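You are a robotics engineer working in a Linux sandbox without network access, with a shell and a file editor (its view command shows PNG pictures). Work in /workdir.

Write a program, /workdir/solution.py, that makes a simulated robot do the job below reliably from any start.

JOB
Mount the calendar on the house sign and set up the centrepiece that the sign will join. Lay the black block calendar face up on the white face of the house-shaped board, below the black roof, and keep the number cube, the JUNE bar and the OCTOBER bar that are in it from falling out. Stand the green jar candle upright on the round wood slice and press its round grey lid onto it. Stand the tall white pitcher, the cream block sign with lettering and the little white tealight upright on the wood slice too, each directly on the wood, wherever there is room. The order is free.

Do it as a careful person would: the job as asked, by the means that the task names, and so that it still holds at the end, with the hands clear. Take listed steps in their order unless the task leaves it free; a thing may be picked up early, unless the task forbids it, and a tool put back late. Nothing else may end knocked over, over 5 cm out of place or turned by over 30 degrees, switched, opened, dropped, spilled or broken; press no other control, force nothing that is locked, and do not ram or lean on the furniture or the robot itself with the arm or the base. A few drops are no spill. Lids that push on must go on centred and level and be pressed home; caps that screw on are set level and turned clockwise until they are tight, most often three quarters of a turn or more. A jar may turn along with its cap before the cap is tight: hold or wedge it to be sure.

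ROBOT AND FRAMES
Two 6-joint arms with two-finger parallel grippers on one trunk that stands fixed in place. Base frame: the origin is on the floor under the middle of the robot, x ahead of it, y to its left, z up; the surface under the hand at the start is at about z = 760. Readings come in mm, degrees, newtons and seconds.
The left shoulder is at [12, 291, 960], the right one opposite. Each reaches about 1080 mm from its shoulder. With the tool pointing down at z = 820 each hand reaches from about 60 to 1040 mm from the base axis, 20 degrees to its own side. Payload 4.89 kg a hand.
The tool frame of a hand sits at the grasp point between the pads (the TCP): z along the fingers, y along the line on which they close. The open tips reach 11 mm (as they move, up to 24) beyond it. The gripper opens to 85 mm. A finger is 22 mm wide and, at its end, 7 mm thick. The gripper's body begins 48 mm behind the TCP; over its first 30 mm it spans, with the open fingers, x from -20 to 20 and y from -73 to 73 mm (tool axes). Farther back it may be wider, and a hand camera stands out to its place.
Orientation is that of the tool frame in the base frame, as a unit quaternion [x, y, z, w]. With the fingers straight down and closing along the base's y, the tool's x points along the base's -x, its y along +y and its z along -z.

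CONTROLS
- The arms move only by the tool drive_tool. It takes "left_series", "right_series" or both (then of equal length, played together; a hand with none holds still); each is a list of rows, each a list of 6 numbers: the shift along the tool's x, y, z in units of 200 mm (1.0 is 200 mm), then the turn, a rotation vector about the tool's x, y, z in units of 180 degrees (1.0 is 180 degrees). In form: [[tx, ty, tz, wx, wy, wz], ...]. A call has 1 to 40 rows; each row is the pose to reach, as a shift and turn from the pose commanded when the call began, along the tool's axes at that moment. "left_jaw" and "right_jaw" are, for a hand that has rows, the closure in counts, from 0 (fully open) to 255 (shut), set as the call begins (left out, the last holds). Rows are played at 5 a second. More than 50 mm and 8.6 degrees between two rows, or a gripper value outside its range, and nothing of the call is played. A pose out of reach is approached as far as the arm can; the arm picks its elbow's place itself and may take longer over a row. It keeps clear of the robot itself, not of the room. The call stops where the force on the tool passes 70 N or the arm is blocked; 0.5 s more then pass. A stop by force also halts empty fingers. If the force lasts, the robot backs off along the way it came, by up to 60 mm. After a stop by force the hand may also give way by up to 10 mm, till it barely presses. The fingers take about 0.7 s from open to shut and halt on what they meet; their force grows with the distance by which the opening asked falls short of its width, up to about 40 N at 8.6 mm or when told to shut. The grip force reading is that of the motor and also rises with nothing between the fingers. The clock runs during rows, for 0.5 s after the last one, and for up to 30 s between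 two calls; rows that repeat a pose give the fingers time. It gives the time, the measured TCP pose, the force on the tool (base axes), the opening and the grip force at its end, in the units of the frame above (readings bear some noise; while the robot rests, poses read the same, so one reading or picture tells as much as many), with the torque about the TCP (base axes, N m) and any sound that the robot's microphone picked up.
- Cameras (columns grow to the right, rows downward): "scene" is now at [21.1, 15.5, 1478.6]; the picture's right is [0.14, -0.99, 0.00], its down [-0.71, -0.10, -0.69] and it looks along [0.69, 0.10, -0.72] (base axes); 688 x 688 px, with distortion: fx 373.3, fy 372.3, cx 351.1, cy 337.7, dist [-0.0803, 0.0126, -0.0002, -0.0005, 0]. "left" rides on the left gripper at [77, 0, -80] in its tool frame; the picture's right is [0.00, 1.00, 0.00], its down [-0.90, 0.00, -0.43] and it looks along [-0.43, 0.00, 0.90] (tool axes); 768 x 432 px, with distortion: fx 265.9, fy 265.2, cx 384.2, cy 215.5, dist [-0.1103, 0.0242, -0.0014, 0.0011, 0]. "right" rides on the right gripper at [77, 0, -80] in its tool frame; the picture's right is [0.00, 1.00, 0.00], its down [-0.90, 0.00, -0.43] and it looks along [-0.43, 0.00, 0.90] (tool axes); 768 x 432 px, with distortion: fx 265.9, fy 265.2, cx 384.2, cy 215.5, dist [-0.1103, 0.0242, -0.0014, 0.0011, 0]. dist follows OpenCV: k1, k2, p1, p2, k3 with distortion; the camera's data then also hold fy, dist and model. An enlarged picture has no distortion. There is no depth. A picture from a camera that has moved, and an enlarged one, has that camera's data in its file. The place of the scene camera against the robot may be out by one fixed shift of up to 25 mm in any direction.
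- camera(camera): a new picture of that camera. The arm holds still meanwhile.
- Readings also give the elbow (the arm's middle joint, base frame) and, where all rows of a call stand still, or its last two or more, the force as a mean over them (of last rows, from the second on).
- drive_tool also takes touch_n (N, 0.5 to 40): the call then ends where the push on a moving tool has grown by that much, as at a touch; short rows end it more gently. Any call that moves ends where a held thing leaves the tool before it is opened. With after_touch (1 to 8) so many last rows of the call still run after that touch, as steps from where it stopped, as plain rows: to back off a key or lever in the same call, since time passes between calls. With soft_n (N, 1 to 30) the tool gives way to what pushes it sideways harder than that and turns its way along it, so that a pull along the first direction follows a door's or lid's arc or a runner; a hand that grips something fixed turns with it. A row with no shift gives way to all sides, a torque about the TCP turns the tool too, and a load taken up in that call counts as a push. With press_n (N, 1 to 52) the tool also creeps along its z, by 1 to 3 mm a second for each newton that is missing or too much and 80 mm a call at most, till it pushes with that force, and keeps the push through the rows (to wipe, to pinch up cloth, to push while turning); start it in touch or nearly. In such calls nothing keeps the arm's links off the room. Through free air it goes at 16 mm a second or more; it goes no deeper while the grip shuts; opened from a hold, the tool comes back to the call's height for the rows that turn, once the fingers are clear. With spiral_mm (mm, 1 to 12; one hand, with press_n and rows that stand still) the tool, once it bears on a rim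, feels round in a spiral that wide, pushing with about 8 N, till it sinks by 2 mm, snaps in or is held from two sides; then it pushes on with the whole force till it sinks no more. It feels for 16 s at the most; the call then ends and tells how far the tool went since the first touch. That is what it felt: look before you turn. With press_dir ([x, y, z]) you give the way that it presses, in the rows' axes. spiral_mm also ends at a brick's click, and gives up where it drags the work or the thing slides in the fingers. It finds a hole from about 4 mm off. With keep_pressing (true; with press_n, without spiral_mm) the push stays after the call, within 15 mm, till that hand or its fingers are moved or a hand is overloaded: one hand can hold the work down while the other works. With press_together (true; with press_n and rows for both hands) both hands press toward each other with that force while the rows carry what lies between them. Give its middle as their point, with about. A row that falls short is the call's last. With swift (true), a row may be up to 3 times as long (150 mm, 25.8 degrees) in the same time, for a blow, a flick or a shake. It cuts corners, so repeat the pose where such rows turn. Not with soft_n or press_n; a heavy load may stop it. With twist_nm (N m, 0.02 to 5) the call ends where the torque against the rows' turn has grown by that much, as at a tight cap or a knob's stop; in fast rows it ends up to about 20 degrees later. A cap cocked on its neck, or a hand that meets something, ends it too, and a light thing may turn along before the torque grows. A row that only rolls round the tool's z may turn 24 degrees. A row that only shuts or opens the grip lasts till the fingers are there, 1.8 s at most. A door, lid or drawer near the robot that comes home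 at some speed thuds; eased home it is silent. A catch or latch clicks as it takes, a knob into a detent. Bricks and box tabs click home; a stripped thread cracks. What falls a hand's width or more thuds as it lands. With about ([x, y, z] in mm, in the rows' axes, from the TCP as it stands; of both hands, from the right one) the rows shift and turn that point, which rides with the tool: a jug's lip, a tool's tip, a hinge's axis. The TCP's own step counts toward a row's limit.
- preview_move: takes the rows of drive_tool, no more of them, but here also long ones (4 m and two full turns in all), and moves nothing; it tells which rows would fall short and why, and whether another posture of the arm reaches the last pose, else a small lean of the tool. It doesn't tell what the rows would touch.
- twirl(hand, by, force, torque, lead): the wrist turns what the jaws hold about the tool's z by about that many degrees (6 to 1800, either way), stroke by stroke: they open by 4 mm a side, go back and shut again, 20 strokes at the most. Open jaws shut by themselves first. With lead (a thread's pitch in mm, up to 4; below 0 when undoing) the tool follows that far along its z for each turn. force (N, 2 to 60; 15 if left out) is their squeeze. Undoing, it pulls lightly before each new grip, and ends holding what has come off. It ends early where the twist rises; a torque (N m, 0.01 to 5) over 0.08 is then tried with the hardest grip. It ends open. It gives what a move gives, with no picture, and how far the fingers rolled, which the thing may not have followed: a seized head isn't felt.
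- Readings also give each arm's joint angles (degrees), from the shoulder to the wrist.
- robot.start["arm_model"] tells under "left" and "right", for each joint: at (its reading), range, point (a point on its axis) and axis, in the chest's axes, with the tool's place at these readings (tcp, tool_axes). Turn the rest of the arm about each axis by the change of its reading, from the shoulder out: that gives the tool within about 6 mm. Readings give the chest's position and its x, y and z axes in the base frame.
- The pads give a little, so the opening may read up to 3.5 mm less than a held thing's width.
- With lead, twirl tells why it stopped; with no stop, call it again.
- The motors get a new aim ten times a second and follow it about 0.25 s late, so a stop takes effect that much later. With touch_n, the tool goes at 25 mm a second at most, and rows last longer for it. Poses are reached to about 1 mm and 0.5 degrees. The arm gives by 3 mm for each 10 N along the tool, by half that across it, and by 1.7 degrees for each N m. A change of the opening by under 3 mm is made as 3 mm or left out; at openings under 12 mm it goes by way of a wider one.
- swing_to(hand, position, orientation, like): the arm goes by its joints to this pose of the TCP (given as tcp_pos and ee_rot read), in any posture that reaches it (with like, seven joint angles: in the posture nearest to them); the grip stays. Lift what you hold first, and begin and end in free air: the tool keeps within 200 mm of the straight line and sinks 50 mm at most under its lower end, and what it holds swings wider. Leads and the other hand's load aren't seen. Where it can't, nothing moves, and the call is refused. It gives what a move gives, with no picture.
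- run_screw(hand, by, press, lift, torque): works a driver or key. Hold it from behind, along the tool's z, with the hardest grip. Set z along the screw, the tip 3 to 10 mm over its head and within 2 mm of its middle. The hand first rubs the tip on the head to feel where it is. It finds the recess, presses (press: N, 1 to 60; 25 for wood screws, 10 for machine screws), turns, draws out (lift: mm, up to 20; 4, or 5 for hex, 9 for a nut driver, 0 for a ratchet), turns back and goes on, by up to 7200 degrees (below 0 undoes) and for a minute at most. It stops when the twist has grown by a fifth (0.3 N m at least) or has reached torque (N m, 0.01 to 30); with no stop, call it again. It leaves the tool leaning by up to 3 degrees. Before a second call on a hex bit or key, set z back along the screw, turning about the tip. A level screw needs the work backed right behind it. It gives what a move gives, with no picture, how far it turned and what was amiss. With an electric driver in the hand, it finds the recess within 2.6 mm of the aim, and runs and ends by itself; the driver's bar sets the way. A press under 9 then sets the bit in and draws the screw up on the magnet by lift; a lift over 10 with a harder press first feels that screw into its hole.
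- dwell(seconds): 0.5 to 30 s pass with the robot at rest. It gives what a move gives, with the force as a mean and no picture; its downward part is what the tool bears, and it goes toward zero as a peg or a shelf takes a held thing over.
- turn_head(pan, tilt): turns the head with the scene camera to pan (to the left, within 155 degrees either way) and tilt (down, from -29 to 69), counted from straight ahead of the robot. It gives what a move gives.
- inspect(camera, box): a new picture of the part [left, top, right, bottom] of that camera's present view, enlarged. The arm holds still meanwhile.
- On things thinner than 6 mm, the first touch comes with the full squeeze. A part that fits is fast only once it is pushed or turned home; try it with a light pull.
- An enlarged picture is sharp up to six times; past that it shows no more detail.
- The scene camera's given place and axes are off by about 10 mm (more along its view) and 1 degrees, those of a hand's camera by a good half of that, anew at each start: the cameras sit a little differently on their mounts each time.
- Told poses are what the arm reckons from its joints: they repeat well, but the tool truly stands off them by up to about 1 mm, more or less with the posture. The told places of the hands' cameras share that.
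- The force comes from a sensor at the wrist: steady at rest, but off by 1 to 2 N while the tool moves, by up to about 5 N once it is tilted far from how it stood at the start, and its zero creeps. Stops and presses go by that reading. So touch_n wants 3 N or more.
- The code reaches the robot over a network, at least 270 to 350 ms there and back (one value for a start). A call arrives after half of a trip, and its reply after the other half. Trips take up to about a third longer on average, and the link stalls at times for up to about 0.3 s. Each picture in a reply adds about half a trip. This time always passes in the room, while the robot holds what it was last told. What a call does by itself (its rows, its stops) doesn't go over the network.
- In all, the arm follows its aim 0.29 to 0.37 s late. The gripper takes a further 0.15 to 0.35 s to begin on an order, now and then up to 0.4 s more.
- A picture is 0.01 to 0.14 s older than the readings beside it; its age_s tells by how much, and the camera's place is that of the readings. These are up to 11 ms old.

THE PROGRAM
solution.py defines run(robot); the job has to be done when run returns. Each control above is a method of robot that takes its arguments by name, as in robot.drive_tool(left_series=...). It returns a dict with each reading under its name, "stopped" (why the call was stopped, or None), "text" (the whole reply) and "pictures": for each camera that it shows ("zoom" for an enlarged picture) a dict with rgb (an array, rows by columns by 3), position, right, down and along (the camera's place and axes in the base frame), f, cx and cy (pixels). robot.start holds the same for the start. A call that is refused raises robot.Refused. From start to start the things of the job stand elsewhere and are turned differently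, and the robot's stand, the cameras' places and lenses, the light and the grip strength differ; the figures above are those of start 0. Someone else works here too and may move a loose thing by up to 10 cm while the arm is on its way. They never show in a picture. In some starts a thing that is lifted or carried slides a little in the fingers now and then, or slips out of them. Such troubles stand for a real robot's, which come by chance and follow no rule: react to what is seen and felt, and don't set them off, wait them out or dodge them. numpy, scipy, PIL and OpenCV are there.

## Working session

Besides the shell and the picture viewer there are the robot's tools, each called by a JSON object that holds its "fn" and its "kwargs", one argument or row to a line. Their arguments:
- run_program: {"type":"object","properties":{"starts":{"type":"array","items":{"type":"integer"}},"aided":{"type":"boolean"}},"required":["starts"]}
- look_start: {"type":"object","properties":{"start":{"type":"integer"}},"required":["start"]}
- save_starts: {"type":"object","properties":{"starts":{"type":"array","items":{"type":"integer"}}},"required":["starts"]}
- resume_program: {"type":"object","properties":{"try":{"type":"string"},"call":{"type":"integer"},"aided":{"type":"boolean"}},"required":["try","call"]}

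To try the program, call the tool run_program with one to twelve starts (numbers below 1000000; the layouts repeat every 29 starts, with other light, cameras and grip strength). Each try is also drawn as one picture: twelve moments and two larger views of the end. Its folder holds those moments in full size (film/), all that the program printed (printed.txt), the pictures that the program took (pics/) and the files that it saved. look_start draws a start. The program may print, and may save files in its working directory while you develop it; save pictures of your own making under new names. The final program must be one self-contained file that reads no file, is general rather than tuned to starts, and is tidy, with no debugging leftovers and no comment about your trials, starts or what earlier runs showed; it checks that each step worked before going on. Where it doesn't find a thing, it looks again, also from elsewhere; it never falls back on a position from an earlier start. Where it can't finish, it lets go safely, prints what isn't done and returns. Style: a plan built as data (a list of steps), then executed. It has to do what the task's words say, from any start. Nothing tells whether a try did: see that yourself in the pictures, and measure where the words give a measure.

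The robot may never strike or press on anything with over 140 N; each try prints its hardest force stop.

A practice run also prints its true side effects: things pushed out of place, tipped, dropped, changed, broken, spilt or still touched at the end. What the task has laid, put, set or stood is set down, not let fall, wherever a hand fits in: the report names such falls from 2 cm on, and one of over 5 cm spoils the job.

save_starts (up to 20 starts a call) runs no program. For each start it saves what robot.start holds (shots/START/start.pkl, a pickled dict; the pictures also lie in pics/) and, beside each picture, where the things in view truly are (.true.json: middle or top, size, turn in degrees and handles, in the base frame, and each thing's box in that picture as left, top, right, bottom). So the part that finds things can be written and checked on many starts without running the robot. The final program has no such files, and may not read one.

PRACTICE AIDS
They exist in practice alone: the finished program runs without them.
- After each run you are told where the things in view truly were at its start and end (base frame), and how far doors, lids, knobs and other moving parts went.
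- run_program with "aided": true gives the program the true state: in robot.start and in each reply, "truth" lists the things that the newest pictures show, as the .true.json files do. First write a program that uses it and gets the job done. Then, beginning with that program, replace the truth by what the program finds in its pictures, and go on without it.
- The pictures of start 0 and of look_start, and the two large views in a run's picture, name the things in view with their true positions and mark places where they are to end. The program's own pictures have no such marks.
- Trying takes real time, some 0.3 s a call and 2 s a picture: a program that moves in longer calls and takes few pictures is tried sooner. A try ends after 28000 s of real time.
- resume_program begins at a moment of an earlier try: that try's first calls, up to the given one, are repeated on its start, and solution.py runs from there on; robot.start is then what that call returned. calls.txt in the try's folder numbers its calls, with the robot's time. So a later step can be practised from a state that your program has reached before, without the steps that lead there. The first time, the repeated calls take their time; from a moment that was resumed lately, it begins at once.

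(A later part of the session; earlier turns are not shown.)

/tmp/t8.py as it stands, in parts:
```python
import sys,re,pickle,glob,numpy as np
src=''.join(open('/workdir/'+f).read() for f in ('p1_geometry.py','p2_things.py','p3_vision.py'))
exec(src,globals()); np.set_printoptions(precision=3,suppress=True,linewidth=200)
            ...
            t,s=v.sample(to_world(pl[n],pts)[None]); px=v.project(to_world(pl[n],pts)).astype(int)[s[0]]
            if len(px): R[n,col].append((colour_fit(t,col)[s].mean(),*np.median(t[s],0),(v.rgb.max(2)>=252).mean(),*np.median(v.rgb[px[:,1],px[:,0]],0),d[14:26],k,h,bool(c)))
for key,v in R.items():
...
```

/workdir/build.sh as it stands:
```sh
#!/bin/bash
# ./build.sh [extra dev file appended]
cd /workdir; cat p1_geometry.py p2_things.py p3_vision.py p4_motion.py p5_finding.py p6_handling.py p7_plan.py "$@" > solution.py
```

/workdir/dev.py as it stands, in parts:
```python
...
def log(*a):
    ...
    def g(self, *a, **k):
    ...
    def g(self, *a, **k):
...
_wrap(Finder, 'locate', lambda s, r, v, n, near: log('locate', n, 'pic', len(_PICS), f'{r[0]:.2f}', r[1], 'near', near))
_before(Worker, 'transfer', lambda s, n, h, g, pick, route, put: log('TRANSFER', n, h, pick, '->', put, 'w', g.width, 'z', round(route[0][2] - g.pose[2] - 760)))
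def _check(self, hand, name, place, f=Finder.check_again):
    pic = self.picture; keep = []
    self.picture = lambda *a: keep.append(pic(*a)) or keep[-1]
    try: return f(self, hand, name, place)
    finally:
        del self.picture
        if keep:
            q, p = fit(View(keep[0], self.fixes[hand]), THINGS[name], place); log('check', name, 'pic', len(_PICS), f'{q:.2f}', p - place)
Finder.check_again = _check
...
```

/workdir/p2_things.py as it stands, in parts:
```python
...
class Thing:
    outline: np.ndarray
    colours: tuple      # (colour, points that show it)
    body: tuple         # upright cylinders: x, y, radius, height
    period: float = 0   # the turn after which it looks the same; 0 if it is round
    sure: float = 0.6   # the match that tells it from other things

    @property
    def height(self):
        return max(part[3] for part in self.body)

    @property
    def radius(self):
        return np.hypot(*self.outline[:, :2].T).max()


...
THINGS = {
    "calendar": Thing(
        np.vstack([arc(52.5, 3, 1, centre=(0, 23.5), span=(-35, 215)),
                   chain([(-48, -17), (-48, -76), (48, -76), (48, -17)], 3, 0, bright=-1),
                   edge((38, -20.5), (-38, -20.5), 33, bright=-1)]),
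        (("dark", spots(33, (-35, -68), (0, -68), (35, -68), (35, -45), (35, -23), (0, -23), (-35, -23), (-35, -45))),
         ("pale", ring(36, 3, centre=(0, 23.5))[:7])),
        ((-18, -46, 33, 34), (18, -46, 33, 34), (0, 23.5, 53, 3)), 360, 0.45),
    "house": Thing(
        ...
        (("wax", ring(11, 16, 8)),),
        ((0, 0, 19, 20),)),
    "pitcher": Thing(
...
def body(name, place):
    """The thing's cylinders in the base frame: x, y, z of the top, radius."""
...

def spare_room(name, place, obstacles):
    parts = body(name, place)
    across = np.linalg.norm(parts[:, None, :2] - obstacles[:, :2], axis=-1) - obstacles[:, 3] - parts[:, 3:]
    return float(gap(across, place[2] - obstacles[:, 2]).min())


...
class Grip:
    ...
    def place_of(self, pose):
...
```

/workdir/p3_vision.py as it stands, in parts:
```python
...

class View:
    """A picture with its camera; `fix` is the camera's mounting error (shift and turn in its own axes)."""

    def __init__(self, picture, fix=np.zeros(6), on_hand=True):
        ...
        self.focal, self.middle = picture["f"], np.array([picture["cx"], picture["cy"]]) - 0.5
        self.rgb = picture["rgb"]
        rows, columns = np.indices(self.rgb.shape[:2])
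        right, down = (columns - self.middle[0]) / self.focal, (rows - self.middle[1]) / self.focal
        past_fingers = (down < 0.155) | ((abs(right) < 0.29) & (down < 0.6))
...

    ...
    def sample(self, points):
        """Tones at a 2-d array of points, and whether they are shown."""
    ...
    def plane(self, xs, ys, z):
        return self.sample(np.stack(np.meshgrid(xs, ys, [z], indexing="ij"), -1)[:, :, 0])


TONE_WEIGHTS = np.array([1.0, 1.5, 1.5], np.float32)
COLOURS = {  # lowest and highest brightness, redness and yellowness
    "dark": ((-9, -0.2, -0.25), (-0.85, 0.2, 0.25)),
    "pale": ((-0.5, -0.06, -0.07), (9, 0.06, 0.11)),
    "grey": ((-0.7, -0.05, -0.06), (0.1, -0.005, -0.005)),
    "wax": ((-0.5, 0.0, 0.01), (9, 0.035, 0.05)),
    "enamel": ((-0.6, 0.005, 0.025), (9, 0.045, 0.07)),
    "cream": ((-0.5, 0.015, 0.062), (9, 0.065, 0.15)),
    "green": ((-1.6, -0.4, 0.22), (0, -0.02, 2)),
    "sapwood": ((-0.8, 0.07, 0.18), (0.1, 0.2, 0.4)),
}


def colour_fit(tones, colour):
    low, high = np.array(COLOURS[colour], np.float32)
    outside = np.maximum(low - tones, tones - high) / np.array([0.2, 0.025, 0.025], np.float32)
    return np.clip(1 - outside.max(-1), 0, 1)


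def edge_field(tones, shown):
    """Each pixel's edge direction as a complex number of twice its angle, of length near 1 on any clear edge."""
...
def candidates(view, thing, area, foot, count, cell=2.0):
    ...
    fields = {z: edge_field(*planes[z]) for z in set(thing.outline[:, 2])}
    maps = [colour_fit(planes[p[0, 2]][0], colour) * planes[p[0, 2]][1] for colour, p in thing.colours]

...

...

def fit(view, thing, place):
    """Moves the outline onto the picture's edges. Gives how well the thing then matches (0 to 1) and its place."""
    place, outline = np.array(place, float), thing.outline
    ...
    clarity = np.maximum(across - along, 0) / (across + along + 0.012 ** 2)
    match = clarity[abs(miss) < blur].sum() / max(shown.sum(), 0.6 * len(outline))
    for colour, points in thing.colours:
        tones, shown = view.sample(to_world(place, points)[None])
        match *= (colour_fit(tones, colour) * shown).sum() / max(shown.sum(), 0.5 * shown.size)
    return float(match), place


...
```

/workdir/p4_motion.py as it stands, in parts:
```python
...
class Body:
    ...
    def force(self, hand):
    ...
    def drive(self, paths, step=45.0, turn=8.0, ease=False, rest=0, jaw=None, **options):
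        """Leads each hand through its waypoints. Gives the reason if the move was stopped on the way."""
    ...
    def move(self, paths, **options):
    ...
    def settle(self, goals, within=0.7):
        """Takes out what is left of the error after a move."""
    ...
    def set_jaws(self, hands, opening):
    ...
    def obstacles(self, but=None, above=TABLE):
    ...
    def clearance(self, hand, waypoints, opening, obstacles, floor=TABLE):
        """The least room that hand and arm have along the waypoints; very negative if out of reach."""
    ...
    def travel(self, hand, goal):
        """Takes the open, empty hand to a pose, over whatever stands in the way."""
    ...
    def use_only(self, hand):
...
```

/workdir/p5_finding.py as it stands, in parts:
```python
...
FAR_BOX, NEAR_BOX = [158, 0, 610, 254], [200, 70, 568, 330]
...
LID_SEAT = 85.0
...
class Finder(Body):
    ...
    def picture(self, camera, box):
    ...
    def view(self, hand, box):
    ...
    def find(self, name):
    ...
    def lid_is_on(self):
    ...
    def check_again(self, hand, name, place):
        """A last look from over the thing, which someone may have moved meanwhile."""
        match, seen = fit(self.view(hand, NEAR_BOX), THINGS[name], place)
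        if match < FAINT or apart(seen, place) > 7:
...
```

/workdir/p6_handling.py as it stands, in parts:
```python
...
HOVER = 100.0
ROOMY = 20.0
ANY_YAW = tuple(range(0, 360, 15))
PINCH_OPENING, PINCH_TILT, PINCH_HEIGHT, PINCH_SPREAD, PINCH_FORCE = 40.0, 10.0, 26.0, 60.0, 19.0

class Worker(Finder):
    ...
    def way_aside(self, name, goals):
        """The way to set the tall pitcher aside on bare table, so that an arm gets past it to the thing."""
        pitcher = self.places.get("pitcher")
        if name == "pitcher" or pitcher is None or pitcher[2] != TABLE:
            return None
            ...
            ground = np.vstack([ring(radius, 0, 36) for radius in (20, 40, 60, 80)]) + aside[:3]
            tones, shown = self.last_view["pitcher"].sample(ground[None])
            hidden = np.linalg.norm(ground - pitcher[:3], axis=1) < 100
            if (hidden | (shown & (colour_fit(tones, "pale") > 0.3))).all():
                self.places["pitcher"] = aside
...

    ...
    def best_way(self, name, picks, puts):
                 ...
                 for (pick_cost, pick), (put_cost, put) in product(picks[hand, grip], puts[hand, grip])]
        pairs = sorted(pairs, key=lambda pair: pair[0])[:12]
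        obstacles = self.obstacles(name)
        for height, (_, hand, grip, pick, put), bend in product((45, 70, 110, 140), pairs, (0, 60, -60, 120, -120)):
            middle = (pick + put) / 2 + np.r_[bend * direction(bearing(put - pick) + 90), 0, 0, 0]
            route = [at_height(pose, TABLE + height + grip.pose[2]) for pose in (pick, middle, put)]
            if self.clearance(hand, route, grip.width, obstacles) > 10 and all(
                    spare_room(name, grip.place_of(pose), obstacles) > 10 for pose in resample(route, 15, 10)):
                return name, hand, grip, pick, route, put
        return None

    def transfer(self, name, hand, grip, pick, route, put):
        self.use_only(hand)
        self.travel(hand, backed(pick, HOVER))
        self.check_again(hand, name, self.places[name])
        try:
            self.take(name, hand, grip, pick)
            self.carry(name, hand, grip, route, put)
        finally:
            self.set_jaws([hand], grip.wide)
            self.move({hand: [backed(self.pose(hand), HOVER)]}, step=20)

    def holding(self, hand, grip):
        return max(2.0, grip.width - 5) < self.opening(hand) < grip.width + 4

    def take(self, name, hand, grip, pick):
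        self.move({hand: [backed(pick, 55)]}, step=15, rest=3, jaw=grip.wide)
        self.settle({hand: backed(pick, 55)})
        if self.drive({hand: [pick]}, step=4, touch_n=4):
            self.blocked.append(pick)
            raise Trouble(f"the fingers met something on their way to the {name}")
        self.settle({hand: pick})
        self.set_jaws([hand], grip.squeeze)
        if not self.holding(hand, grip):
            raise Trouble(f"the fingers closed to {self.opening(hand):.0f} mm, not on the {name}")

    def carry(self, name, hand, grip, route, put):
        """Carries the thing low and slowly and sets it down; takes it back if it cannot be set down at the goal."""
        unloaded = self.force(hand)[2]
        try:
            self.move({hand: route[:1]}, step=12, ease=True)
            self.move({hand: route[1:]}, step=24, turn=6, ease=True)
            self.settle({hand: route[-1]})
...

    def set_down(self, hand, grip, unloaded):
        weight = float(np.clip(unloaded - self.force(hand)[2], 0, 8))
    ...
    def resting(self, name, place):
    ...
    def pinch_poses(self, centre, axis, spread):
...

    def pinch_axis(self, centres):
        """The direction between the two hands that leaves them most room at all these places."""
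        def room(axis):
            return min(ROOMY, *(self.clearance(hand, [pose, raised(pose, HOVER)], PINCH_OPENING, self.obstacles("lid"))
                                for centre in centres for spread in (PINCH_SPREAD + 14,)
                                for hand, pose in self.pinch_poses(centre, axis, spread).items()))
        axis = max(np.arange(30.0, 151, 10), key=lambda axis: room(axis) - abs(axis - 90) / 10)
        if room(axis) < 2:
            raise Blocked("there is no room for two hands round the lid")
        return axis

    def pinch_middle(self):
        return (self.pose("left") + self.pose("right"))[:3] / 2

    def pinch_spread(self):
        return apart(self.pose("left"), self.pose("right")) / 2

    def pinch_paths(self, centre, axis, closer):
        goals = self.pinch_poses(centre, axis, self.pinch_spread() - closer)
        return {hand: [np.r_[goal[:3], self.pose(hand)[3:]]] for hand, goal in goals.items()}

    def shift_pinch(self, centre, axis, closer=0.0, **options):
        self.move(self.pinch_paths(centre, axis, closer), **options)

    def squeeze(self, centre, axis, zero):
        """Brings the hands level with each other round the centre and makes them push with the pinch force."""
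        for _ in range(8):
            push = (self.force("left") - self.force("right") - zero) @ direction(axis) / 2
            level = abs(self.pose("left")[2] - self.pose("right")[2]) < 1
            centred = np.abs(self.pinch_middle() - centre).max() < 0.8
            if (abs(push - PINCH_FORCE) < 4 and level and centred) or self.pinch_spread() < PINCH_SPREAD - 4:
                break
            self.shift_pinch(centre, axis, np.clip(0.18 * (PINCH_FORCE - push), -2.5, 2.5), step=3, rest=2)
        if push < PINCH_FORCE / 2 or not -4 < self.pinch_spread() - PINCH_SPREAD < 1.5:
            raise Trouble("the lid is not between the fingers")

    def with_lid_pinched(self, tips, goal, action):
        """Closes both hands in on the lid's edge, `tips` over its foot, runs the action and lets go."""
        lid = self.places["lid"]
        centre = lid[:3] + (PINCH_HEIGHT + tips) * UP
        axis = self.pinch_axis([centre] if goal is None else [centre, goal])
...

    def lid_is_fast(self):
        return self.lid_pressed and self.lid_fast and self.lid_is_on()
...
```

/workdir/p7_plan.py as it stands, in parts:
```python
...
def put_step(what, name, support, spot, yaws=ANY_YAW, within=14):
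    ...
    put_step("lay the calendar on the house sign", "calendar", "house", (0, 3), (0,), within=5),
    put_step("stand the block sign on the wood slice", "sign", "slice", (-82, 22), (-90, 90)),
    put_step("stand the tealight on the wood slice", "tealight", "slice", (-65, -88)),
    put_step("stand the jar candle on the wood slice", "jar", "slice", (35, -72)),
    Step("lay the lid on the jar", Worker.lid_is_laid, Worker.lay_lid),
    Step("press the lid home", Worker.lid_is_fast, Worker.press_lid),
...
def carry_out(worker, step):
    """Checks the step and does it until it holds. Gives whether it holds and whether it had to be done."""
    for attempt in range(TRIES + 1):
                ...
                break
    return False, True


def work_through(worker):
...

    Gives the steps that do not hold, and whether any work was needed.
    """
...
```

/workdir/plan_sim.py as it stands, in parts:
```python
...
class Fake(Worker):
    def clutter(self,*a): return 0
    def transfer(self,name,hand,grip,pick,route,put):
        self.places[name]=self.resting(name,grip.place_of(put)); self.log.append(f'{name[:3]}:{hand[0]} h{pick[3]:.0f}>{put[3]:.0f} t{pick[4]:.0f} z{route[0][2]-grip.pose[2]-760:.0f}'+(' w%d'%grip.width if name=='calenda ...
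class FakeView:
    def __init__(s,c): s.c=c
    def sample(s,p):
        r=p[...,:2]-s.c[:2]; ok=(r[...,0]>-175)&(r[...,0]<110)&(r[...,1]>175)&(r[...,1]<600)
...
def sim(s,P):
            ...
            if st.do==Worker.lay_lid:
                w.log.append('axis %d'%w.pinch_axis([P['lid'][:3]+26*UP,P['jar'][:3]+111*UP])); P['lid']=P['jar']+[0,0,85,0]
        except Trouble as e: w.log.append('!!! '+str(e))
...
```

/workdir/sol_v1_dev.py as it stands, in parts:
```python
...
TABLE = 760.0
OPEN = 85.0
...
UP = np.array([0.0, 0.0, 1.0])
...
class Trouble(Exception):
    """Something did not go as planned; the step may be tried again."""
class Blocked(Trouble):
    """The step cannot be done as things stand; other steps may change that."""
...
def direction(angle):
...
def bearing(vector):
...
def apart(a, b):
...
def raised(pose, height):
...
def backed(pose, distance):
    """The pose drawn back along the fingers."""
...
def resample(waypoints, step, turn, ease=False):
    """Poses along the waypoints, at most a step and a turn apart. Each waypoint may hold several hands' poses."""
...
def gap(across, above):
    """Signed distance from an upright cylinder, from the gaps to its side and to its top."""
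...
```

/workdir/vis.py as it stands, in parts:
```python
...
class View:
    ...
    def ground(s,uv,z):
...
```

```bash
cd /workdir && mkdir -p old && cp p[1-7]_*.py old/ && python - <<'E'
import re
def sub(f,a,b,n=1):
    s=open(f).read(); assert s.count(a)>=1,(f,a); 
    if n: assert s.count(a)==n,(f,a,s.count(a))
    open(f,'w').write(s.replace(a,b))
# ---- things
sub('p2_things.py','''    sure: float = 0.6   # the match that tells it from other things
''','''    sure: float = 0.6   # the match that tells it from other things
    lift: float = 16    # how high it is carried over the table; low for what would topple or spill in a fall
''')
sub('p2_things.py','(0, 23.5, 53, 3)), 360, 0.45),','(0, 23.5, 53, 3)), 360, 0.45, 20),')
sub('p2_things.py','((0, 0, 19, 20),)),','((0, 0, 19, 20),), lift=42),')
sub('p2_things.py','''def spare_room(name, place, obstacles):
    parts = body(name, place)
    across = np.linalg.norm(parts[:, None, :2] - obstacles[:, :2], axis=-1) - obstacles[:, 3] - parts[:, 3:]
    return float(gap(across, place[2] - obstacles[:, 2]).min())
''','''def side_gaps(name, place, obstacles):
    parts = body(name, place)
    return (np.linalg.norm(parts[:, None, :2] - obstacles[:, :2], axis=-1) - parts[:, 3:]).min(0) - obstacles[:, 3]


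def spare_room(name, place, obstacles):
    return float(gap(side_gaps(name, place, obstacles), place[2] - obstacles[:, 2]).min())
''')
# ---- vision
sub('p3_vision.py','''TONE_WEIGHTS = np.array([1.0, 1.5, 1.5], np.float32)
COLOURS = {  # lowest and highest brightness, redness and yellowness
    "dark": ((-9, -0.2, -0.25), (-0.85, 0.2, 0.25)),
    "pale": ((-0.5, -0.06, -0.07), (9, 0.06, 0.11)),
    "grey": ((-0.7, -0.05, -0.06), (0.1, -0.005, -0.005)),
    "wax": ((-0.5, 0.0, 0.01), (9, 0.035, 0.05)),
    "enamel": ((-0.6, 0.005, 0.025), (9, 0.045, 0.07)),
    "cream": ((-0.5, 0.015, 0.062), (9, 0.065, 0.15)),
    "green": ((-1.6, -0.4, 0.22), (0, -0.02, 2)),
    "sapwood": ((-0.8, 0.07, 0.18), (0.1, 0.2, 0.4)),
}


def colour_fit(tones, colour):
    low, high = np.array(COLOURS[colour], np.float32)
    outside = np.maximum(low - tones, tones - high) / np.array([0.2, 0.025, 0.025], np.float32)
    return np.clip(1 - outside.max(-1), 0, 1)


''','')
sub('p3_vision.py','''class View:
''','''TONE_WEIGHTS = np.array([1.0, 1.5, 1.5], np.float32)
COLOURS = {  # lowest and highest brightness, redness and yellowness
    "dark": ((-9, -0.2, -0.25), (-0.85, 0.2, 0.25)),
    "pale": ((-0.5, -0.06, -0.07), (9, 0.06, 0.11)),
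    "grey": ((-0.7, -0.05, -0.06), (0.1, -0.005, -0.005)),
    "wax": ((-0.5, 0.0, 0.01), (9, 0.035, 0.05)),
    "enamel": ((-0.6, 0.005, 0.025), (9, 0.045, 0.07)),
    "cream": ((-0.5, 0.015, 0.062), (9, 0.065, 0.15)),
    "green": ((-1.6, -0.4, 0.22), (0, -0.02, 2)),
    "sapwood": ((-0.8, 0.07, 0.18), (0.1, 0.2, 0.4)),
}


class View:
''')
sub('p3_vision.py','''        self.rgb = picture["rgb"]
''','''        self.rgb = picture["rgb"]
        self.glare = float((self.rgb.max(2) > 251).mean())
''')
sub('p3_vision.py','''indexing="ij"), -1)[:, :, 0])
''','''indexing="ij"), -1)[:, :, 0])

    def colour_fit(self, tones, colour):
        """How well the tones show the colour (0 to 1); glare makes them less telling."""
        low, high = np.array(COLOURS[colour], np.float32)
        outside = np.maximum(low - tones, tones - high) - 0.1 * self.glare
        return np.clip(1 - (outside / np.array([0.2, 0.025, 0.025], np.float32)).max(-1), 0, 1)
''')
sub('p3_vision.py','maps = [colour_fit(planes','maps = [view.colour_fit(planes')
sub('p3_vision.py','''def fit(view, thing, place):
    """Moves the outline onto the picture's edges. Gives how well the thing then matches (0 to 1) and its place."""''','''def fit_outline(view, thing, place):
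    """Moves the outline onto the picture's edges. Gives how well it then matches (0 to 1) and the thing's place."""''')
sub('p3_vision.py','''    match = clarity[abs(miss) < blur].sum() / max(shown.sum(), 0.6 * len(outline))
    for colour''','''    return float(clarity[abs(miss) < blur].sum() / max(shown.sum(), 0.6 * len(outline))), place


def fit(view, thing, place):
    """As fit_outline, with the thing's colours counted in."""
    match, place = fit_outline(view, thing, place)
    for colour''')
sub('p3_vision.py','match *= (colour_fit(','match *= (view.colour_fit(')
sub('p5_finding.py','match, seen = fit(self.view(hand, NEAR_BOX)','match, seen = fit_outline(self.view(hand, NEAR_BOX)')
sub('dev.py',"q, p = fit(View(keep[0]","q, p = fit_outline(View(keep[0]")
sub('dev.py',"'z', round(route[0][2] - g.pose[2] - 760)))","'z', ''.join(f'{z - g.pose[2] - 760:.0f} ' for z in route[::3, 2])))")
# ---- plan
sub('p7_plan.py','''Gives whether it holds and whether it had to be done."""''','''Gives whether it holds and whether it was brought about."""''')
sub('p7_plan.py','    return False, True\n','    return False, False\n')
sub('p7_plan.py','and whether any work was needed.','and whether any was brought about.')
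# ---- handling
f='p6_handling.py'
sub(f,'PINCH_OPENING, PINCH_TILT, PINCH_HEIGHT, PINCH_SPREAD, PINCH_FORCE = 40.0, 10.0, 26.0, 60.0, 19.0','PINCH_TILT, PINCH_HEIGHT, PINCH_SPREAD, PINCH_FORCE = 15.0, 15.3, 38.5, 20.0')
sub(f,'''            tones, shown = self.last_view["pitcher"].sample(ground[None])
''','''            tones, shown = view.sample(ground[None])
''')
sub(f,'''        pitcher = self.places.get("pitcher")
''','''        pitcher, view = self.places.get("pitcher"), self.last_view.get("pitcher")
''')
sub(f,'(colour_fit(tones, "pale")','(view.colour_fit(tones, "pale")')
s=open(f).read()
a=s.index('        pairs = sorted(pairs, key'); b=s.index('    def holding(')
s=s[:a]+'''        obstacles = self.obstacles(name)
        for extra, (_, hand, grip, pick, put) in product((0, 25, 60, 100), sorted(pairs, key=lambda p: p[0])[:8]):
            for route in self.routes(name, grip, pick, put):
                route = raised(route, extra)
                if self.clearance(hand, route, grip.width, obstacles) > 8 and all(
                        spare_room(name, grip.place_of(pose), obstacles) > 8 for pose in route):
                    return name, hand, grip, pick, route
        return None

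    def routes(self, name, grip, pick, put):
        """Lines of poses close over the table and over whatever is low, those with least height to fall first."""
        low = self.obstacles(name)
        low = low[low[:, 2] < TABLE + 40]
        found = []
        for bend in (0, 60, -60, 120, -120):
            middle = (pick + put) / 2 + np.r_[bend * direction(bearing(put - pick) + 90), 0, 0, 0]
            if bend and middle[0] < min(pick[0], put[0]):
                continue
            route, risk = resample([pick, middle, put], 12, 4), 0
            for pose in route:
                place = grip.place_of(pose)
                foot = low[side_gaps(name, place, low) < 20, 2].max(initial=0) + 10
                foot = max(foot, TABLE + THINGS[name].lift)
                pose[2] = foot + grip.pose[2]
                risk += (foot - self.resting(name, place)[2]) ** 2
            found.append((risk, route))
        return [route for _, route in sorted(found, key=lambda entry: entry[0])]

    def transfer(self, name, hand, grip, pick, route):
        self.use_only(hand)
        self.travel(hand, backed(pick, HOVER))
        self.check_again(hand, name, self.places[name])
        try:
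            unloaded = self.take(name, hand, grip, pick)
            try:
                self.carry(hand, grip, route)
            finally:
                if self.holding(hand, grip):
                    self.set_down(hand, grip, unloaded)
                self.places[name] = self.resting(name, grip.place_of(self.pose(hand)))
        finally:
            self.set_jaws([hand], grip.wide)
            self.move({hand: [backed(self.pose(hand), HOVER)]}, step=20)

'''+s[b:]
s=s.replace('''    def take(self, name, hand, grip, pick):
''','''    def take(self, name, hand, grip, pick):
        """Grips the thing. Gives the upward force that the hand read while it was empty."""
''').replace('''        self.set_jaws([hand], grip.squeeze)
''','''        unloaded = self.force(hand)[2]
        self.set_jaws([hand], grip.squeeze)
''').replace('''not on the {name}")
''','''not on the {name}")
        return unloaded
''')
a=s.index('    def carry(self, name'); b=s.index('    def set_down(')
s=s[:a]+'''    def carry(self, hand, grip, route):
        """Feels its way along the route, a little higher after each touch; goes back if it cannot get past."""
        passed = 0
        for extra in (0, 12, 24, 36):
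            ahead = raised(route[passed:], extra)
            stopped = self.drive({hand: ahead[:1]}, step=6, rest=1) or self.drive({hand: ahead}, touch_n=3.5)
            if not stopped:
                return self.settle({hand: ahead[-1]}, within=1.2)
            if not self.holding(hand, grip):
                raise Trouble(stopped)
            passed += max(0, int(np.abs(ahead - self.pose(hand)).sum(1).argmin()) - 1)
        self.move({hand: raised(route[passed::-1], extra)})
        raise Trouble("the way is barred")

'''+s[b:]
a=s.index('    def pinch_axis('); b=s.index('    def lid_is_fast(')
s=s[:a]+'''    def pinch_axis(self, centres):
        """The direction between the two hands that leaves them most room at all these places."""
        def room(axis):
            return min(ROOMY, *(self.clearance(hand, [pose, raised(pose, HOVER)], OPEN, self.obstacles("lid"))
                                for centre in centres for spread in (PINCH_SPREAD, PINCH_SPREAD + 14)
                                for hand, pose in self.pinch_poses(centre, axis, spread).items()))

        axis = max(np.arange(30.0, 151, 10), key=lambda axis: room(axis) - abs(axis - 90) / 10)
        if room(axis) < 2:
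            raise Blocked("there is no room for two hands round the lid")
        return axis

    def pinch_middle(self):
        return (self.pose("left") + self.pose("right"))[:3] / 2

    def pinch_spread(self):
        return apart(self.pose("left"), self.pose("right")) / 2

    def shift_pinch(self, centre, axis, spread=None, **options):
        """Moves both hands without turning them. Gives the reason if they were stopped."""
        goals = self.pinch_poses(centre, axis, spread or self.pinch_spread())
        return self.drive({hand: [np.r_[goal[:3], self.pose(hand)[3:]]] for hand, goal in goals.items()}, **options)

    def squeeze(self, centre, axis, zero):
        """Brings the hands level with each other round the centre and makes them push with the pinch force."""
        for _ in range(8):
            push = (self.force("left") - self.force("right") - zero) @ direction(axis) / 2
            level = abs(self.pose("left")[2] - self.pose("right")[2]) < 1
            if abs(push - PINCH_FORCE) < 3.5 and level and np.abs(self.pinch_middle() - centre).max() < 0.8:
                break
            spread = self.pinch_spread() - np.clip(0.22 * (PINCH_FORCE - push), -2.5, 3)
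            self.shift_pinch(centre, axis, max(spread, PINCH_SPREAD - 3), step=4, rest=2)
        if push < PINCH_FORCE / 2 or abs(self.pinch_spread() - PINCH_SPREAD) > 2.5:
            raise Trouble("the lid is not between the fingers")

    def with_lid_pinched(self, tips, goal, action):
        """Closes both hands in on the lid's edge, `tips` over its foot, runs the action and lets go."""
        lid, loose = self.places["lid"], PINCH_SPREAD + 14
        centre = lid[:3] + (PINCH_HEIGHT + tips) * UP
        axis = self.pinch_axis([centre] if goal is None else [centre, goal])
        for hand in ("right", "left"):
            self.travel(hand, self.pinch_poses(centre + HOVER * UP, axis, loose + 20)[hand])
        self.check_again("right", "lid", lid)
        try:
            above = self.pinch_poses(centre + 30 * UP, axis, loose)
            self.move({hand: [pose] for hand, pose in above.items()}, step=15, rest=2)
            self.settle(above)
            if self.shift_pinch(centre, axis, step=4, touch_n=4):
                raise Trouble("the fingers met something on their way to the lid")
            self.settle(self.pinch_poses(centre, axis, loose))
            zero = self.force("left") - self.force("right")
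            self.shift_pinch(centre, axis, PINCH_SPREAD + 2, step=2, rest=2)
            self.squeeze(centre, axis, zero)
            action(centre, axis, zero)
        finally:
            for _ in range(3):
                if not self.shift_pinch(self.pinch_middle(), axis, loose, step=3):
                    break
            self.shift_pinch(self.pinch_middle() + HOVER * UP, axis, loose + 20, step=15)

    def bring_lid(self, goal, height, axis, zero):
        """Takes the pinched lid over to the goal at this height and lowers it until it rests."""
        start = self.pinch_middle()
        over = [np.r_[start[:2] + share * (goal - start)[:2], height] for share in (0, 0.5, 1)]
        for point in (start + 15 * UP, *over, goal + 12 * UP):
            if self.shift_pinch(point, axis, step=14, ease=True, rest=2):
                self.squeeze(self.pinch_middle(), axis, zero)
            self.places["lid"] = self.resting("lid", np.r_[point, 0])
            self.squeeze(point, axis, zero)
        hanging = (self.force("left") + self.force("right"))[2]
        for above in range(8, -7, -2):
            self.shift_pinch(goal + above * UP, axis, step=4, rest=2)
            if (self.force("left") + self.force("right"))[2] - hanging > 3:
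                return
        raise Trouble("the lid did not come to rest")

    def lid_is_laid(self):
        self.find("jar")
        self.find("lid")
        return self.lid_is_on()

    def lay_lid(self):
        if self.places["jar"][2] == TABLE:
            raise Blocked("the jar is not on the slice yet")
        seat = self.places["jar"][:3] + (LID_SEAT + PINCH_HEIGHT) * UP

        def carry(origin, axis, zero):
            try:
                self.bring_lid(seat, seat[2] + 16, axis, zero)
            except Trouble:
                self.squeeze(self.pinch_middle(), axis, zero)
                self.bring_lid(origin, seat[2] + 16, axis, zero)
                raise

        self.lid_pressed = False
        self.with_lid_pinched(0, seat, carry)

'''+s[b:]
open(f,'w').write(s)
sub('dev.py','lambda s, n, h, g, pick, route, put: log(\'TRANSFER\', n, h, pick, \'->\', put,','lambda s, n, h, g, pick, route: log(\'TRANSFER\', n, h, pick, \'->\', route[-1],')
sub('plan_sim.py','def transfer(self,name,hand,grip,pick,route,put):\n','def transfer(self,name,hand,grip,pick,route):\n        put=route[-1]; fall=[grip.place_of(p)[2]-self.resting(name,grip.place_of(p))[2] for p in route]\n')
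sub('plan_sim.py','z{route[0][2]-grip.pose[2]-760:.0f}','n{len(route)} f{np.mean(fall):.0f}/{max(fall):.0f}')
sub('plan_sim.py',"class FakeView:\n","class FakeView:\n    def colour_fit(s,t,c): return np.ones(t.shape[:-1])\n")
sub('plan_sim.py',"+26*UP,P['jar'][:3]+111*UP","+15.3*UP,P['jar'][:3]+100.3*UP")
E
./build.sh && python plan_sim.py; sed -i 's/colour_fit(t,col)/v.colour_fit(t,col)/' /tmp/t8.py; python /tmp/t8.py | cut -c1-150
```

```text
0 cal:r h35>78 t25 n21 f19/20 w51 | sig:r h-31>-90 t0 n39 f118/135 | tea:r h0>-45 t0 n29 f26/42 | jar:r h-0>-0 t0 n17 f21/35 | axis 90 | pit:l h70>45 t0 n33 f19/35 1.2
1 cal:l h-47>-30 t10 n29 f21/35 w76 | cal:r h60>78 t30 n29 f20/35 w51 | sig:r h22>90 t0 n49 f116/135 | tea:r h-45>-45 t0 n25 f26/42 | jar:r h0>-0 t0 n17 f21/35 | axis 90 | pit:l h7>-30 t0 n31 f19/35 1.7
2 cal:l h62>45 t25 n29 f21/35 w51 | cal:r h45>78 t20 n29 f20/35 w51 | sig:r h-33>90 t0 n55 f118/135 | tea:r h75>75 t0 n23 f27/42 | jar:r h0>0 t0 n21 f23/35 | axis 90 | pit:l h77>60 t0 n23 f21/35 1.9
3 cal:l h11>0 t20 n33 f20/35 w51 | cal:r h0>78 t20 n27 f20/35 w51 | sig:r h17>90 t0 n51 f20/35 | tea:r h15>75 t0 n27 f28/42 | jar:r h0>-0 t0 n17 f21/35 | axis 90 | pit:l h94>45 t0 n33 f21/35 1.1
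4 cal:r h46>78 t35 n19 f18/20 w51 | sig:r h-43>-90 t0 n35 f21/35 | tea:l h-15>-45 t0 n27 f23/42 | jar:r h0>0 t0 n19 f20/35 | axis 90 | pit:l h2>-0 t0 n25 f20/35 0.7
5 cal:l h-24>-12 t10 n19 f18/20 w76 | sig:r h23>90 t0 n47 f117/135 | tea:r h90>75 t0 n23 f25/42 | jar:r h0>0 t0 n21 f20/35 | axis 90 | pit:l h-1>-30 t0 n33 f19/35 1.3
6 cal:r h2>-0 t25 n23 f20/35 w51 | cal:r h90>-12 t20 n27 f21/35 w76 | sig:r h42>90 t0 n53 f19/35 | tea:r h-0>-45 t0 n29 f27/42 | jar:r h0>0 t0 n17 f21/35 | axis 90 | pit:l h-89>-45 t0 n31 f23/35 1.0
7 cal:r h38>78 t25 n21 f18/20 w51 | sig:r h-19>90 t0 n37 f117/135 | tea:r h-0>-45 t0 n37 f31/42 | jar:r h-0>0 t0 n17 f21/35 | axis 90 | pit:l h-10>-15 t0 n37 f19/35 1.0
8 cal:r h82>-12 t20 n25 f19/20 w76 | sig:r h-82>-90 t0 n45 f20/35 | tea:r h-45>-45 t0 n27 f96/102 | jar:r h0>-0 t0 n17 f22/35 | axis 90 | pit:l h-0>-0 t0 n23 f21/35 0.9
9 cal:l h60>-12 t20 n19 f18/20 w76 | sig:r h38>90 t0 n55 f117/135 | tea:l h-30>-45 t0 n23 f26/42 | jar:r h0>-0 t0 n21 f20/35 | axis 90 | pit:l h81>45 t0 n33 f21/35 1.4
10 cal:r h6>-12 t30 n19 f18/20 w76 | sig:r h-68>-90 t0 n47 f117/135 | tea:r h0>-45 t0 n31 f28/42 | jar:r h-0>-0 t0 n17 f21/35 | axis 90 | pit:l h70>45 t0 n39 f19/35 1.3
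11 pit:l h91>91 t0 n9 f16/16 | cal:l h-16>-15 t0 n25 f21/35 w51 | cal:r h-15>78 t10 n33 f19/35 w51 | sig:r h26>90 t0 n45 f117/135 | tea:r h0>-45 t0 n27 f27/42 | jar:r h0>0 t0 n21 f21/35 | axis 90 | pit:l h91>45 t0 n29 f22/35 2.2
12 cal:l h-52>-12 t10 n21 f18/20 w76 | sig:r h-63>-90 t0 n47 f21/35 | tea:r h-0>-45 t0 n25 f36/42 | jar:r h15>15 t0 n17 f21/35 | axis 90 | pit:l h-18>-15 t0 n21 f22/35 0.6
13 cal:l h14>15 t20 n25 f22/35 w76 | cal:r h-75>78 t10 n41 f19/35 w51 | sig:r h-24>90 t0 n35 f21/35 | tea:r h15>75 t0 n27 f28/42 | jar:r h0>-0 t0 n17 f21/35 | axis 90 | pit:l h70>45 t0 n31 f19/35 1.1
14 cal:l h-96>-12 t20 n25 f18/20 w76 | sig:r h-23>-90 t0 n45 f20/35 | tea:r h15>75 t0 n25 f27/42 | jar:r h0>0 t0 n19 f20/35 | axis 90 | pit:l h0>-0 t0 n23 f21/35 0.7
15 cal:l h-86>-15 t10 n29 f22/35 w51 | cal:r h-15>78 t10 n33 f19/35 w51 | sig:r h17>90 t0 n55 f116/135 | tea:l h-15>-45 t0 n27 f23/42 | jar:r h0>0 t0 n19 f21/35 | axis 90 | pit:l h-8>-30 t0 n33 f19/35 2.0
16 cal:l h-96>-30 t0 n23 f21/35 w51 | cal:r h-30>78 t0 n33 f19/35 w51 | sig:r h48>90 t0 n41 f118/135 | tea:r h15>75 t0 n29 f27/42 | jar:r h-0>0 t0 n17 f22/35 | axis 90 | pit:l h5>-0 t0 n31 f20/35 2.1
17 cal:r h40>30 t20 n27 f20/35 w51 | cal:r h30>-102 t0 n35 f19/35 w51 | sig:r h-64>-90 t0 n53 f118/135 | tea:r h0>-45 t0 n25 f28/42 | jar:r h-15>-15 t0 n23 f20/35 | axis 90 | pit:l h-84>-45 t0 n37 f19/35 2.2
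18 cal:r h35>30 t25 n31 f20/35 w51 | cal:r h30>-102 t0 n35 f20/35 w51 | sig:r h55>90 t0 n51 f117/135 | tea:r h-0>-45 t0 n29 f27/42 | jar:r h-15>-15 t0 n23 f20/35 | axis 90 | pit:l h-6>-15 t0 n29 f20/35 1.9
19 pit:l h-15>-15 t0 n9 f16/16 | cal:l h-11>-15 t20 n25 f21/35 w76 | cal:r h-105>78 t10 n47 f18/35 w51 | sig:r h-16>90 t0 n35 f21/35 | tea:r h-0>-45 t0 n27 f25/42 | jar:r h-0>0 t0 n17 f21/35 | axis 90 | pit:l h-15>-30 t0 n37 f19/35 1.6
20 cal:r h14>15 t30 n29 f21/35 w76 | cal:r h-75>78 t0 n41 f19/35 w51 | sig:r h53>90 t0 n49 f117/135 | tea:r h-45>-45 t0 n27 f28/42 | jar:r h-0>0 t0 n17 f21/35 | axis 90 | pit:l h19>15 t0 n29 f20/35 1.9
21 cal:l h-34>-30 t10 n27 f21/35 w51 | cal:r h-30>78 t0 n33 f19/35 w51 | sig:r h-16>90 t0 n47 f116/135 | tea:r h-0>-45 t0 n27 f26/42 | jar:r h-0>0 t0 n17 f21/35 | axis 90 | pit:l h19>-30 t0 n39 f19/35 2.0
22 cal:l h7>-0 t20 n35 f20/35 w51 | cal:r h-0>78 t10 n27 f20/35 w51 | sig:r h49>90 t0 n55 f117/135 | tea:r h0>-45 t0 n31 f29/42 | jar:r h-0>-0 t0 n17 f21/35 | axis 90 | pit:l h86>45 t0 n39 f19/35 1.8
23 cal:l h-9>-15 t20 n31 f20/35 w51 | cal:r h75>-12 t10 n25 f21/35 w76 | !!! there is no way to take the sign to the slice | tea:r h15>15 t0 n29 f26/42 | jar:r h30>30 t0 n17 f21/35 | axis 90 | pit:l h14>15 t0 n39 f19/35 1.2
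24 cal:r h85>78 t20 n15 f18/20 w51 | sig:r h47>90 t0 n43 f118/135 | tea:r h0>-45 t0 n27 f23/42 | jar:r h0>0 t0 n19 f22/35 | axis 90 | pit:l h1>-30 t0 n29 f19/35 1.3
25 cal:l h-2>-15 t10 n27 f21/35 w51 | cal:r h165>78 t10 n25 f20/35 w51 | sig:r h117>90 t0 n33 f18/35 | tea:r h15>75 t0 n27 f29/42 | jar:r h-15>-15 t0 n39 f18/35 | axis 90 | pit:l h-1>-0 t0 n37 f19/35 1.2
26 cal:l h-3>-12 t25 n15 f18/20 w76 | sig:r h94>90 t0 n43 f21/35 | tea:r h-0>-45 t0 n23 f26/42 | jar:r h-0>0 t0 n21 f20/35 | axis 90 | pit:l h89>45 t0 n31 f21/35 0.6
27 cal:l h-91>-12 t10 n23 f18/20 w76 | sig:r h-45>-90 t0 n47 f20/35 | tea:l h-45>-45 t0 n27 f27/42 | jar:r h15>15 t0 n17 f21/35 | axis 90 | pit:l h74>45 t0 n29 f22/35 0.7
28 cal:r h0>-12 t20 n15 f18/20 w76 | sig:r h88>90 t0 n45 f20/35 | tea:r h15>75 t0 n25 f26/42 | jar:r h-0>0 t0 n17 f22/35 | axis 90 | pit:l h77>45 t0 n35 f19/35 0.7
('pitcher', 'enamel') 58 fit pct [0.75  0.778 1.   ] tones min [-0.297  0.006  0.033] max [-0.09   0.021  0.048]
('slice', 'sapwood') 159 fit pct [0.556 0.611 0.972] tones min [-0.258  0.075  0.213] max [-0.125  0.12   0.269]
      [ 0.556 -0.249  0.112  0.258  0.   ] [171, 160, 125] ('020_start202', 64, 'right', False)
      [ 0.575 -0.239  0.112  0.26   0.022] [204, 187, 150] ('020_start202', 68, 'left', False)
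      [ 0.583 -0.235  0.113  0.256  0.052] [207, 191, 153] ('020_start202', 66, 'left', False)
('house', 'dark') 63 fit pct [1. 1. 1.] tones min [-1.63  -0.02  -0.058] max [-1.554  0.009 -0.033]
('house', 'pale') 63 fit pct [1. 1. 1.] tones min [-0.073  0.005  0.005] max [-0.045  0.014  0.013]
('calendar', 'dark') 86 fit pct [0.875 1.    1.   ] tones min [-1.472 -0.009 -0.029] max [-1.205  0.015  0.011]
('calendar', 'pale') 86 fit pct [0.821 0.95  1.   ] tones min [-0.078  0.009 -0.021] max [ 0.05   0.016 -0.012]
('jar', 'green') 66 fit pct [0.957 0.969 1.   ] tones min [-1.01  -0.126  0.503] max [-0.794 -0.076  0.709]
('sign', 'cream') 77 fit pct [0.833 1.    1.   ] tones min [-0.111  0.03   0.051] max [0.103 0.05  0.091]
('lid', 'grey') 110 fit pct [0.964 0.979 0.999] tones min [-0.189 -0.029 -0.051] max [-0.058 -0.01  -0.01 ]
('tealight', 'wax') 82 fit pct [1. 1. 1.] tones min [-0.076 -0.022 -0.016] max [0.045 0.014 0.026]
```

```bash
cd /workdir && python - <<'E'
s=open('p7_plan.py').read()
j='''    put_step("stand the jar candle on the wood slice", "jar", "slice", (35, -72)),\n'''
s=s.replace(j,'').replace('''    put_step("stand the block sign''',j+'''    put_step("stand the block sign''')
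open('p7_plan.py','w').write(s)
E
./build.sh && python plan_sim.py | sed -E 's/^([0-9]+) .*(jar:.*) \| axis/\1 \2 | ax/' | cut -c1-140
```

```text
0 jar:r h-0>-0 t0 n17 f21/35 | sig:r h-31>-90 t0 n37 f44/60 | tea:r h0>-30 t0 n29 f37/42 | ax 90 | pit:l h70>45 t0 n33 f19/35 0.7
1 jar:r h0>-0 t0 n17 f21/35 | sig:r h22>90 t0 n43 f19/35 | tea:r h45>-30 t0 n31 f62/67 | ax 90 | pit:l h7>-30 t0 n31 f19/35 1.3
2 jar:r h0>0 t0 n21 f23/35 | sig:r h-33>-90 t0 n55 f19/35 | tea:l h-30>-30 t0 n29 f38/42 | ax 90 | pit:l h77>60 t0 n23 f21/35 1.1
3 jar:r h0>-0 t0 n17 f21/35 | sig:r h17>90 t0 n51 f20/35 | tea:r h15>60 t15 n33 f36/42 | ax 90 | pit:l h94>45 t0 n33 f21/35 1.0
4 jar:r h0>0 t0 n19 f20/35 | sig:r h-43>-90 t0 n35 f21/35 | tea:l h-15>-30 t0 n27 f123/142 | ax 90 | pit:l h2>-0 t0 n25 f20/35 1.1
5 jar:r h0>0 t0 n21 f20/35 | sig:r h23>90 t0 n41 f20/35 | tea:r h0>-30 t0 n29 f37/42 | ax 90 | pit:l h-1>-30 t0 n33 f19/35 0.7
6 jar:r h0>0 t0 n17 f21/35 | sig:r h42>90 t0 n53 f19/35 | tea:r h-0>-30 t0 n35 f97/102 | ax 90 | pit:l h-89>-45 t0 n31 f23/35 1.2
7 jar:r h15>15 t0 n17 f21/35 | sig:r h-19>-90 t0 n35 f44/60 | tea:r h-0>-30 t0 n41 f97/102 | ax 90 | pit:l h-10>-15 t0 n37 f19/35 1.2
8 jar:r h0>-0 t0 n17 f22/35 | sig:r h-82>-90 t0 n45 f20/35 | tea:r h0>-30 t0 n27 f61/67 | ax 90 | pit:l h-0>-0 t0 n23 f21/35 0.7
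9 jar:r h0>-0 t0 n21 f20/35 | sig:r h38>-90 t0 n55 f19/35 | tea:r h15>-30 t0 n29 f37/42 | ax 90 | pit:l h81>45 t0 n33 f21/35 0.7
10 jar:r h-0>-0 t0 n17 f21/35 | sig:r h-68>-90 t0 n47 f20/35 | tea:r h-30>-30 t0 n35 f97/102 | ax 90 | pit:l h70>45 t0 n39 f19/35 1.0
11 jar:r h0>0 t0 n21 f21/35 | sig:r h26>90 t0 n41 f19/35 | tea:r h45>-30 t0 n31 f62/67 | ax 90 | pit:l h91>45 t0 n29 f22/35 1.9
12 jar:r h15>15 t0 n17 f21/35 | sig:r h-63>-90 t0 n47 f21/35 | tea:r h-0>-30 t0 n25 f36/42 | ax 90 | pit:l h-18>-15 t0 n21 f22/35 0.6
13 jar:r h0>-0 t0 n17 f21/35 | sig:r h-24>90 t0 n35 f21/35 | tea:r h15>60 t15 n33 f36/42 | ax 90 | pit:l h70>45 t0 n31 f19/35 1.2
14 jar:r h0>0 t0 n19 f20/35 | sig:r h-23>90 t0 n45 f20/35 | tea:r h0>-30 t0 n33 f96/102 | ax 90 | pit:l h0>-0 t0 n23 f21/35 1.0
15 jar:r h0>0 t0 n19 f21/35 | sig:r h17>90 t0 n51 f18/35 | tea:l h0>-30 t0 n27 f123/142 | ax 90 | pit:l h-8>-30 t0 n33 f19/35 1.9
16 jar:r h-0>0 t0 n17 f22/35 | sig:r h48>90 t0 n39 f19/35 | tea:r h0>-30 t0 n35 f97/102 | ax 90 | pit:l h5>-0 t0 n31 f20/35 1.8
17 jar:r h-15>-15 t0 n23 f20/35 | sig:r h-64>-90 t0 n53 f19/35 | tea:r h0>-30 t0 n31 f37/42 | ax 90 | pit:l h-84>-45 t0 n37 f19/35 1.1
18 jar:r h-15>-15 t0 n23 f20/35 | sig:r h55>90 t0 n51 f19/35 | tea:r h-0>-30 t0 n33 f97/102 | ax 90 | pit:l h-6>-15 t0 n29 f20/35 1.5
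19 jar:r h-0>0 t0 n17 f21/35 | sig:r h-16>90 t0 n35 f21/35 | tea:r h-0>-30 t0 n33 f96/102 | ax 90 | pit:l h-15>-30 t0 n37 f19/35 1.8
20 jar:r h-0>0 t0 n17 f21/35 | sig:r h53>90 t0 n45 f18/35 | tea:r h45>-30 t0 n33 f62/67 | ax 90 | pit:l h19>15 t0 n29 f20/35 1.4
21 jar:r h-0>0 t0 n17 f21/35 | sig:r h-16>-90 t0 n43 f19/35 | tea:r h-0>-30 t0 n33 f97/102 | ax 90 | pit:l h19>-30 t0 n39 f19/35 1.5
22 jar:r h-0>-0 t0 n17 f21/35 | sig:r h49>90 t0 n51 f18/35 | tea:r h0>-30 t0 n35 f97/102 | ax 90 | pit:l h86>45 t0 n39 f19/35 1.3
23 jar:r h30>30 t0 n17 f21/35 | sig:r h13>90 t0 n37 f20/35 | tea:r h15>60 t15 n33 f36/42 | ax 90 | pit:l h14>-30 t0 n37 f19/35 1.0
24 jar:r h0>0 t0 n19 f22/35 | sig:r h47>90 t0 n41 f19/35 | tea:r h-30>-30 t0 n27 f123/142 | ax 90 | pit:l h1>-30 t0 n29 f19/35 1.1
25 jar:r h-15>-15 t0 n37 f81/95 | sig:r h117>90 t0 n35 f20/35 | tea:r h0>-30 t0 n33 f97/102 | ax 90 | pit:l h-1>-0 t0 n37 f19/35 1.8
26 jar:r h-0>0 t0 n21 f20/35 | sig:r h94>90 t0 n43 f21/35 | tea:r h-0>-30 t0 n29 f37/42 | ax 90 | pit:l h89>45 t0 n31 f21/35 0.5
27 jar:r h15>15 t0 n17 f21/35 | sig:r h-45>-90 t0 n47 f20/35 | tea:l h-30>-30 t0 n27 f95/102 | ax 90 | pit:l h74>45 t0 n29 f22/35 0.9
28 jar:r h-0>0 t0 n17 f22/35 | sig:r h88>90 t0 n45 f20/35 | tea:r h15>60 t15 n33 f35/42 | ax 90 | pit:l h77>45 t0 n35 f19/35 0.7
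```

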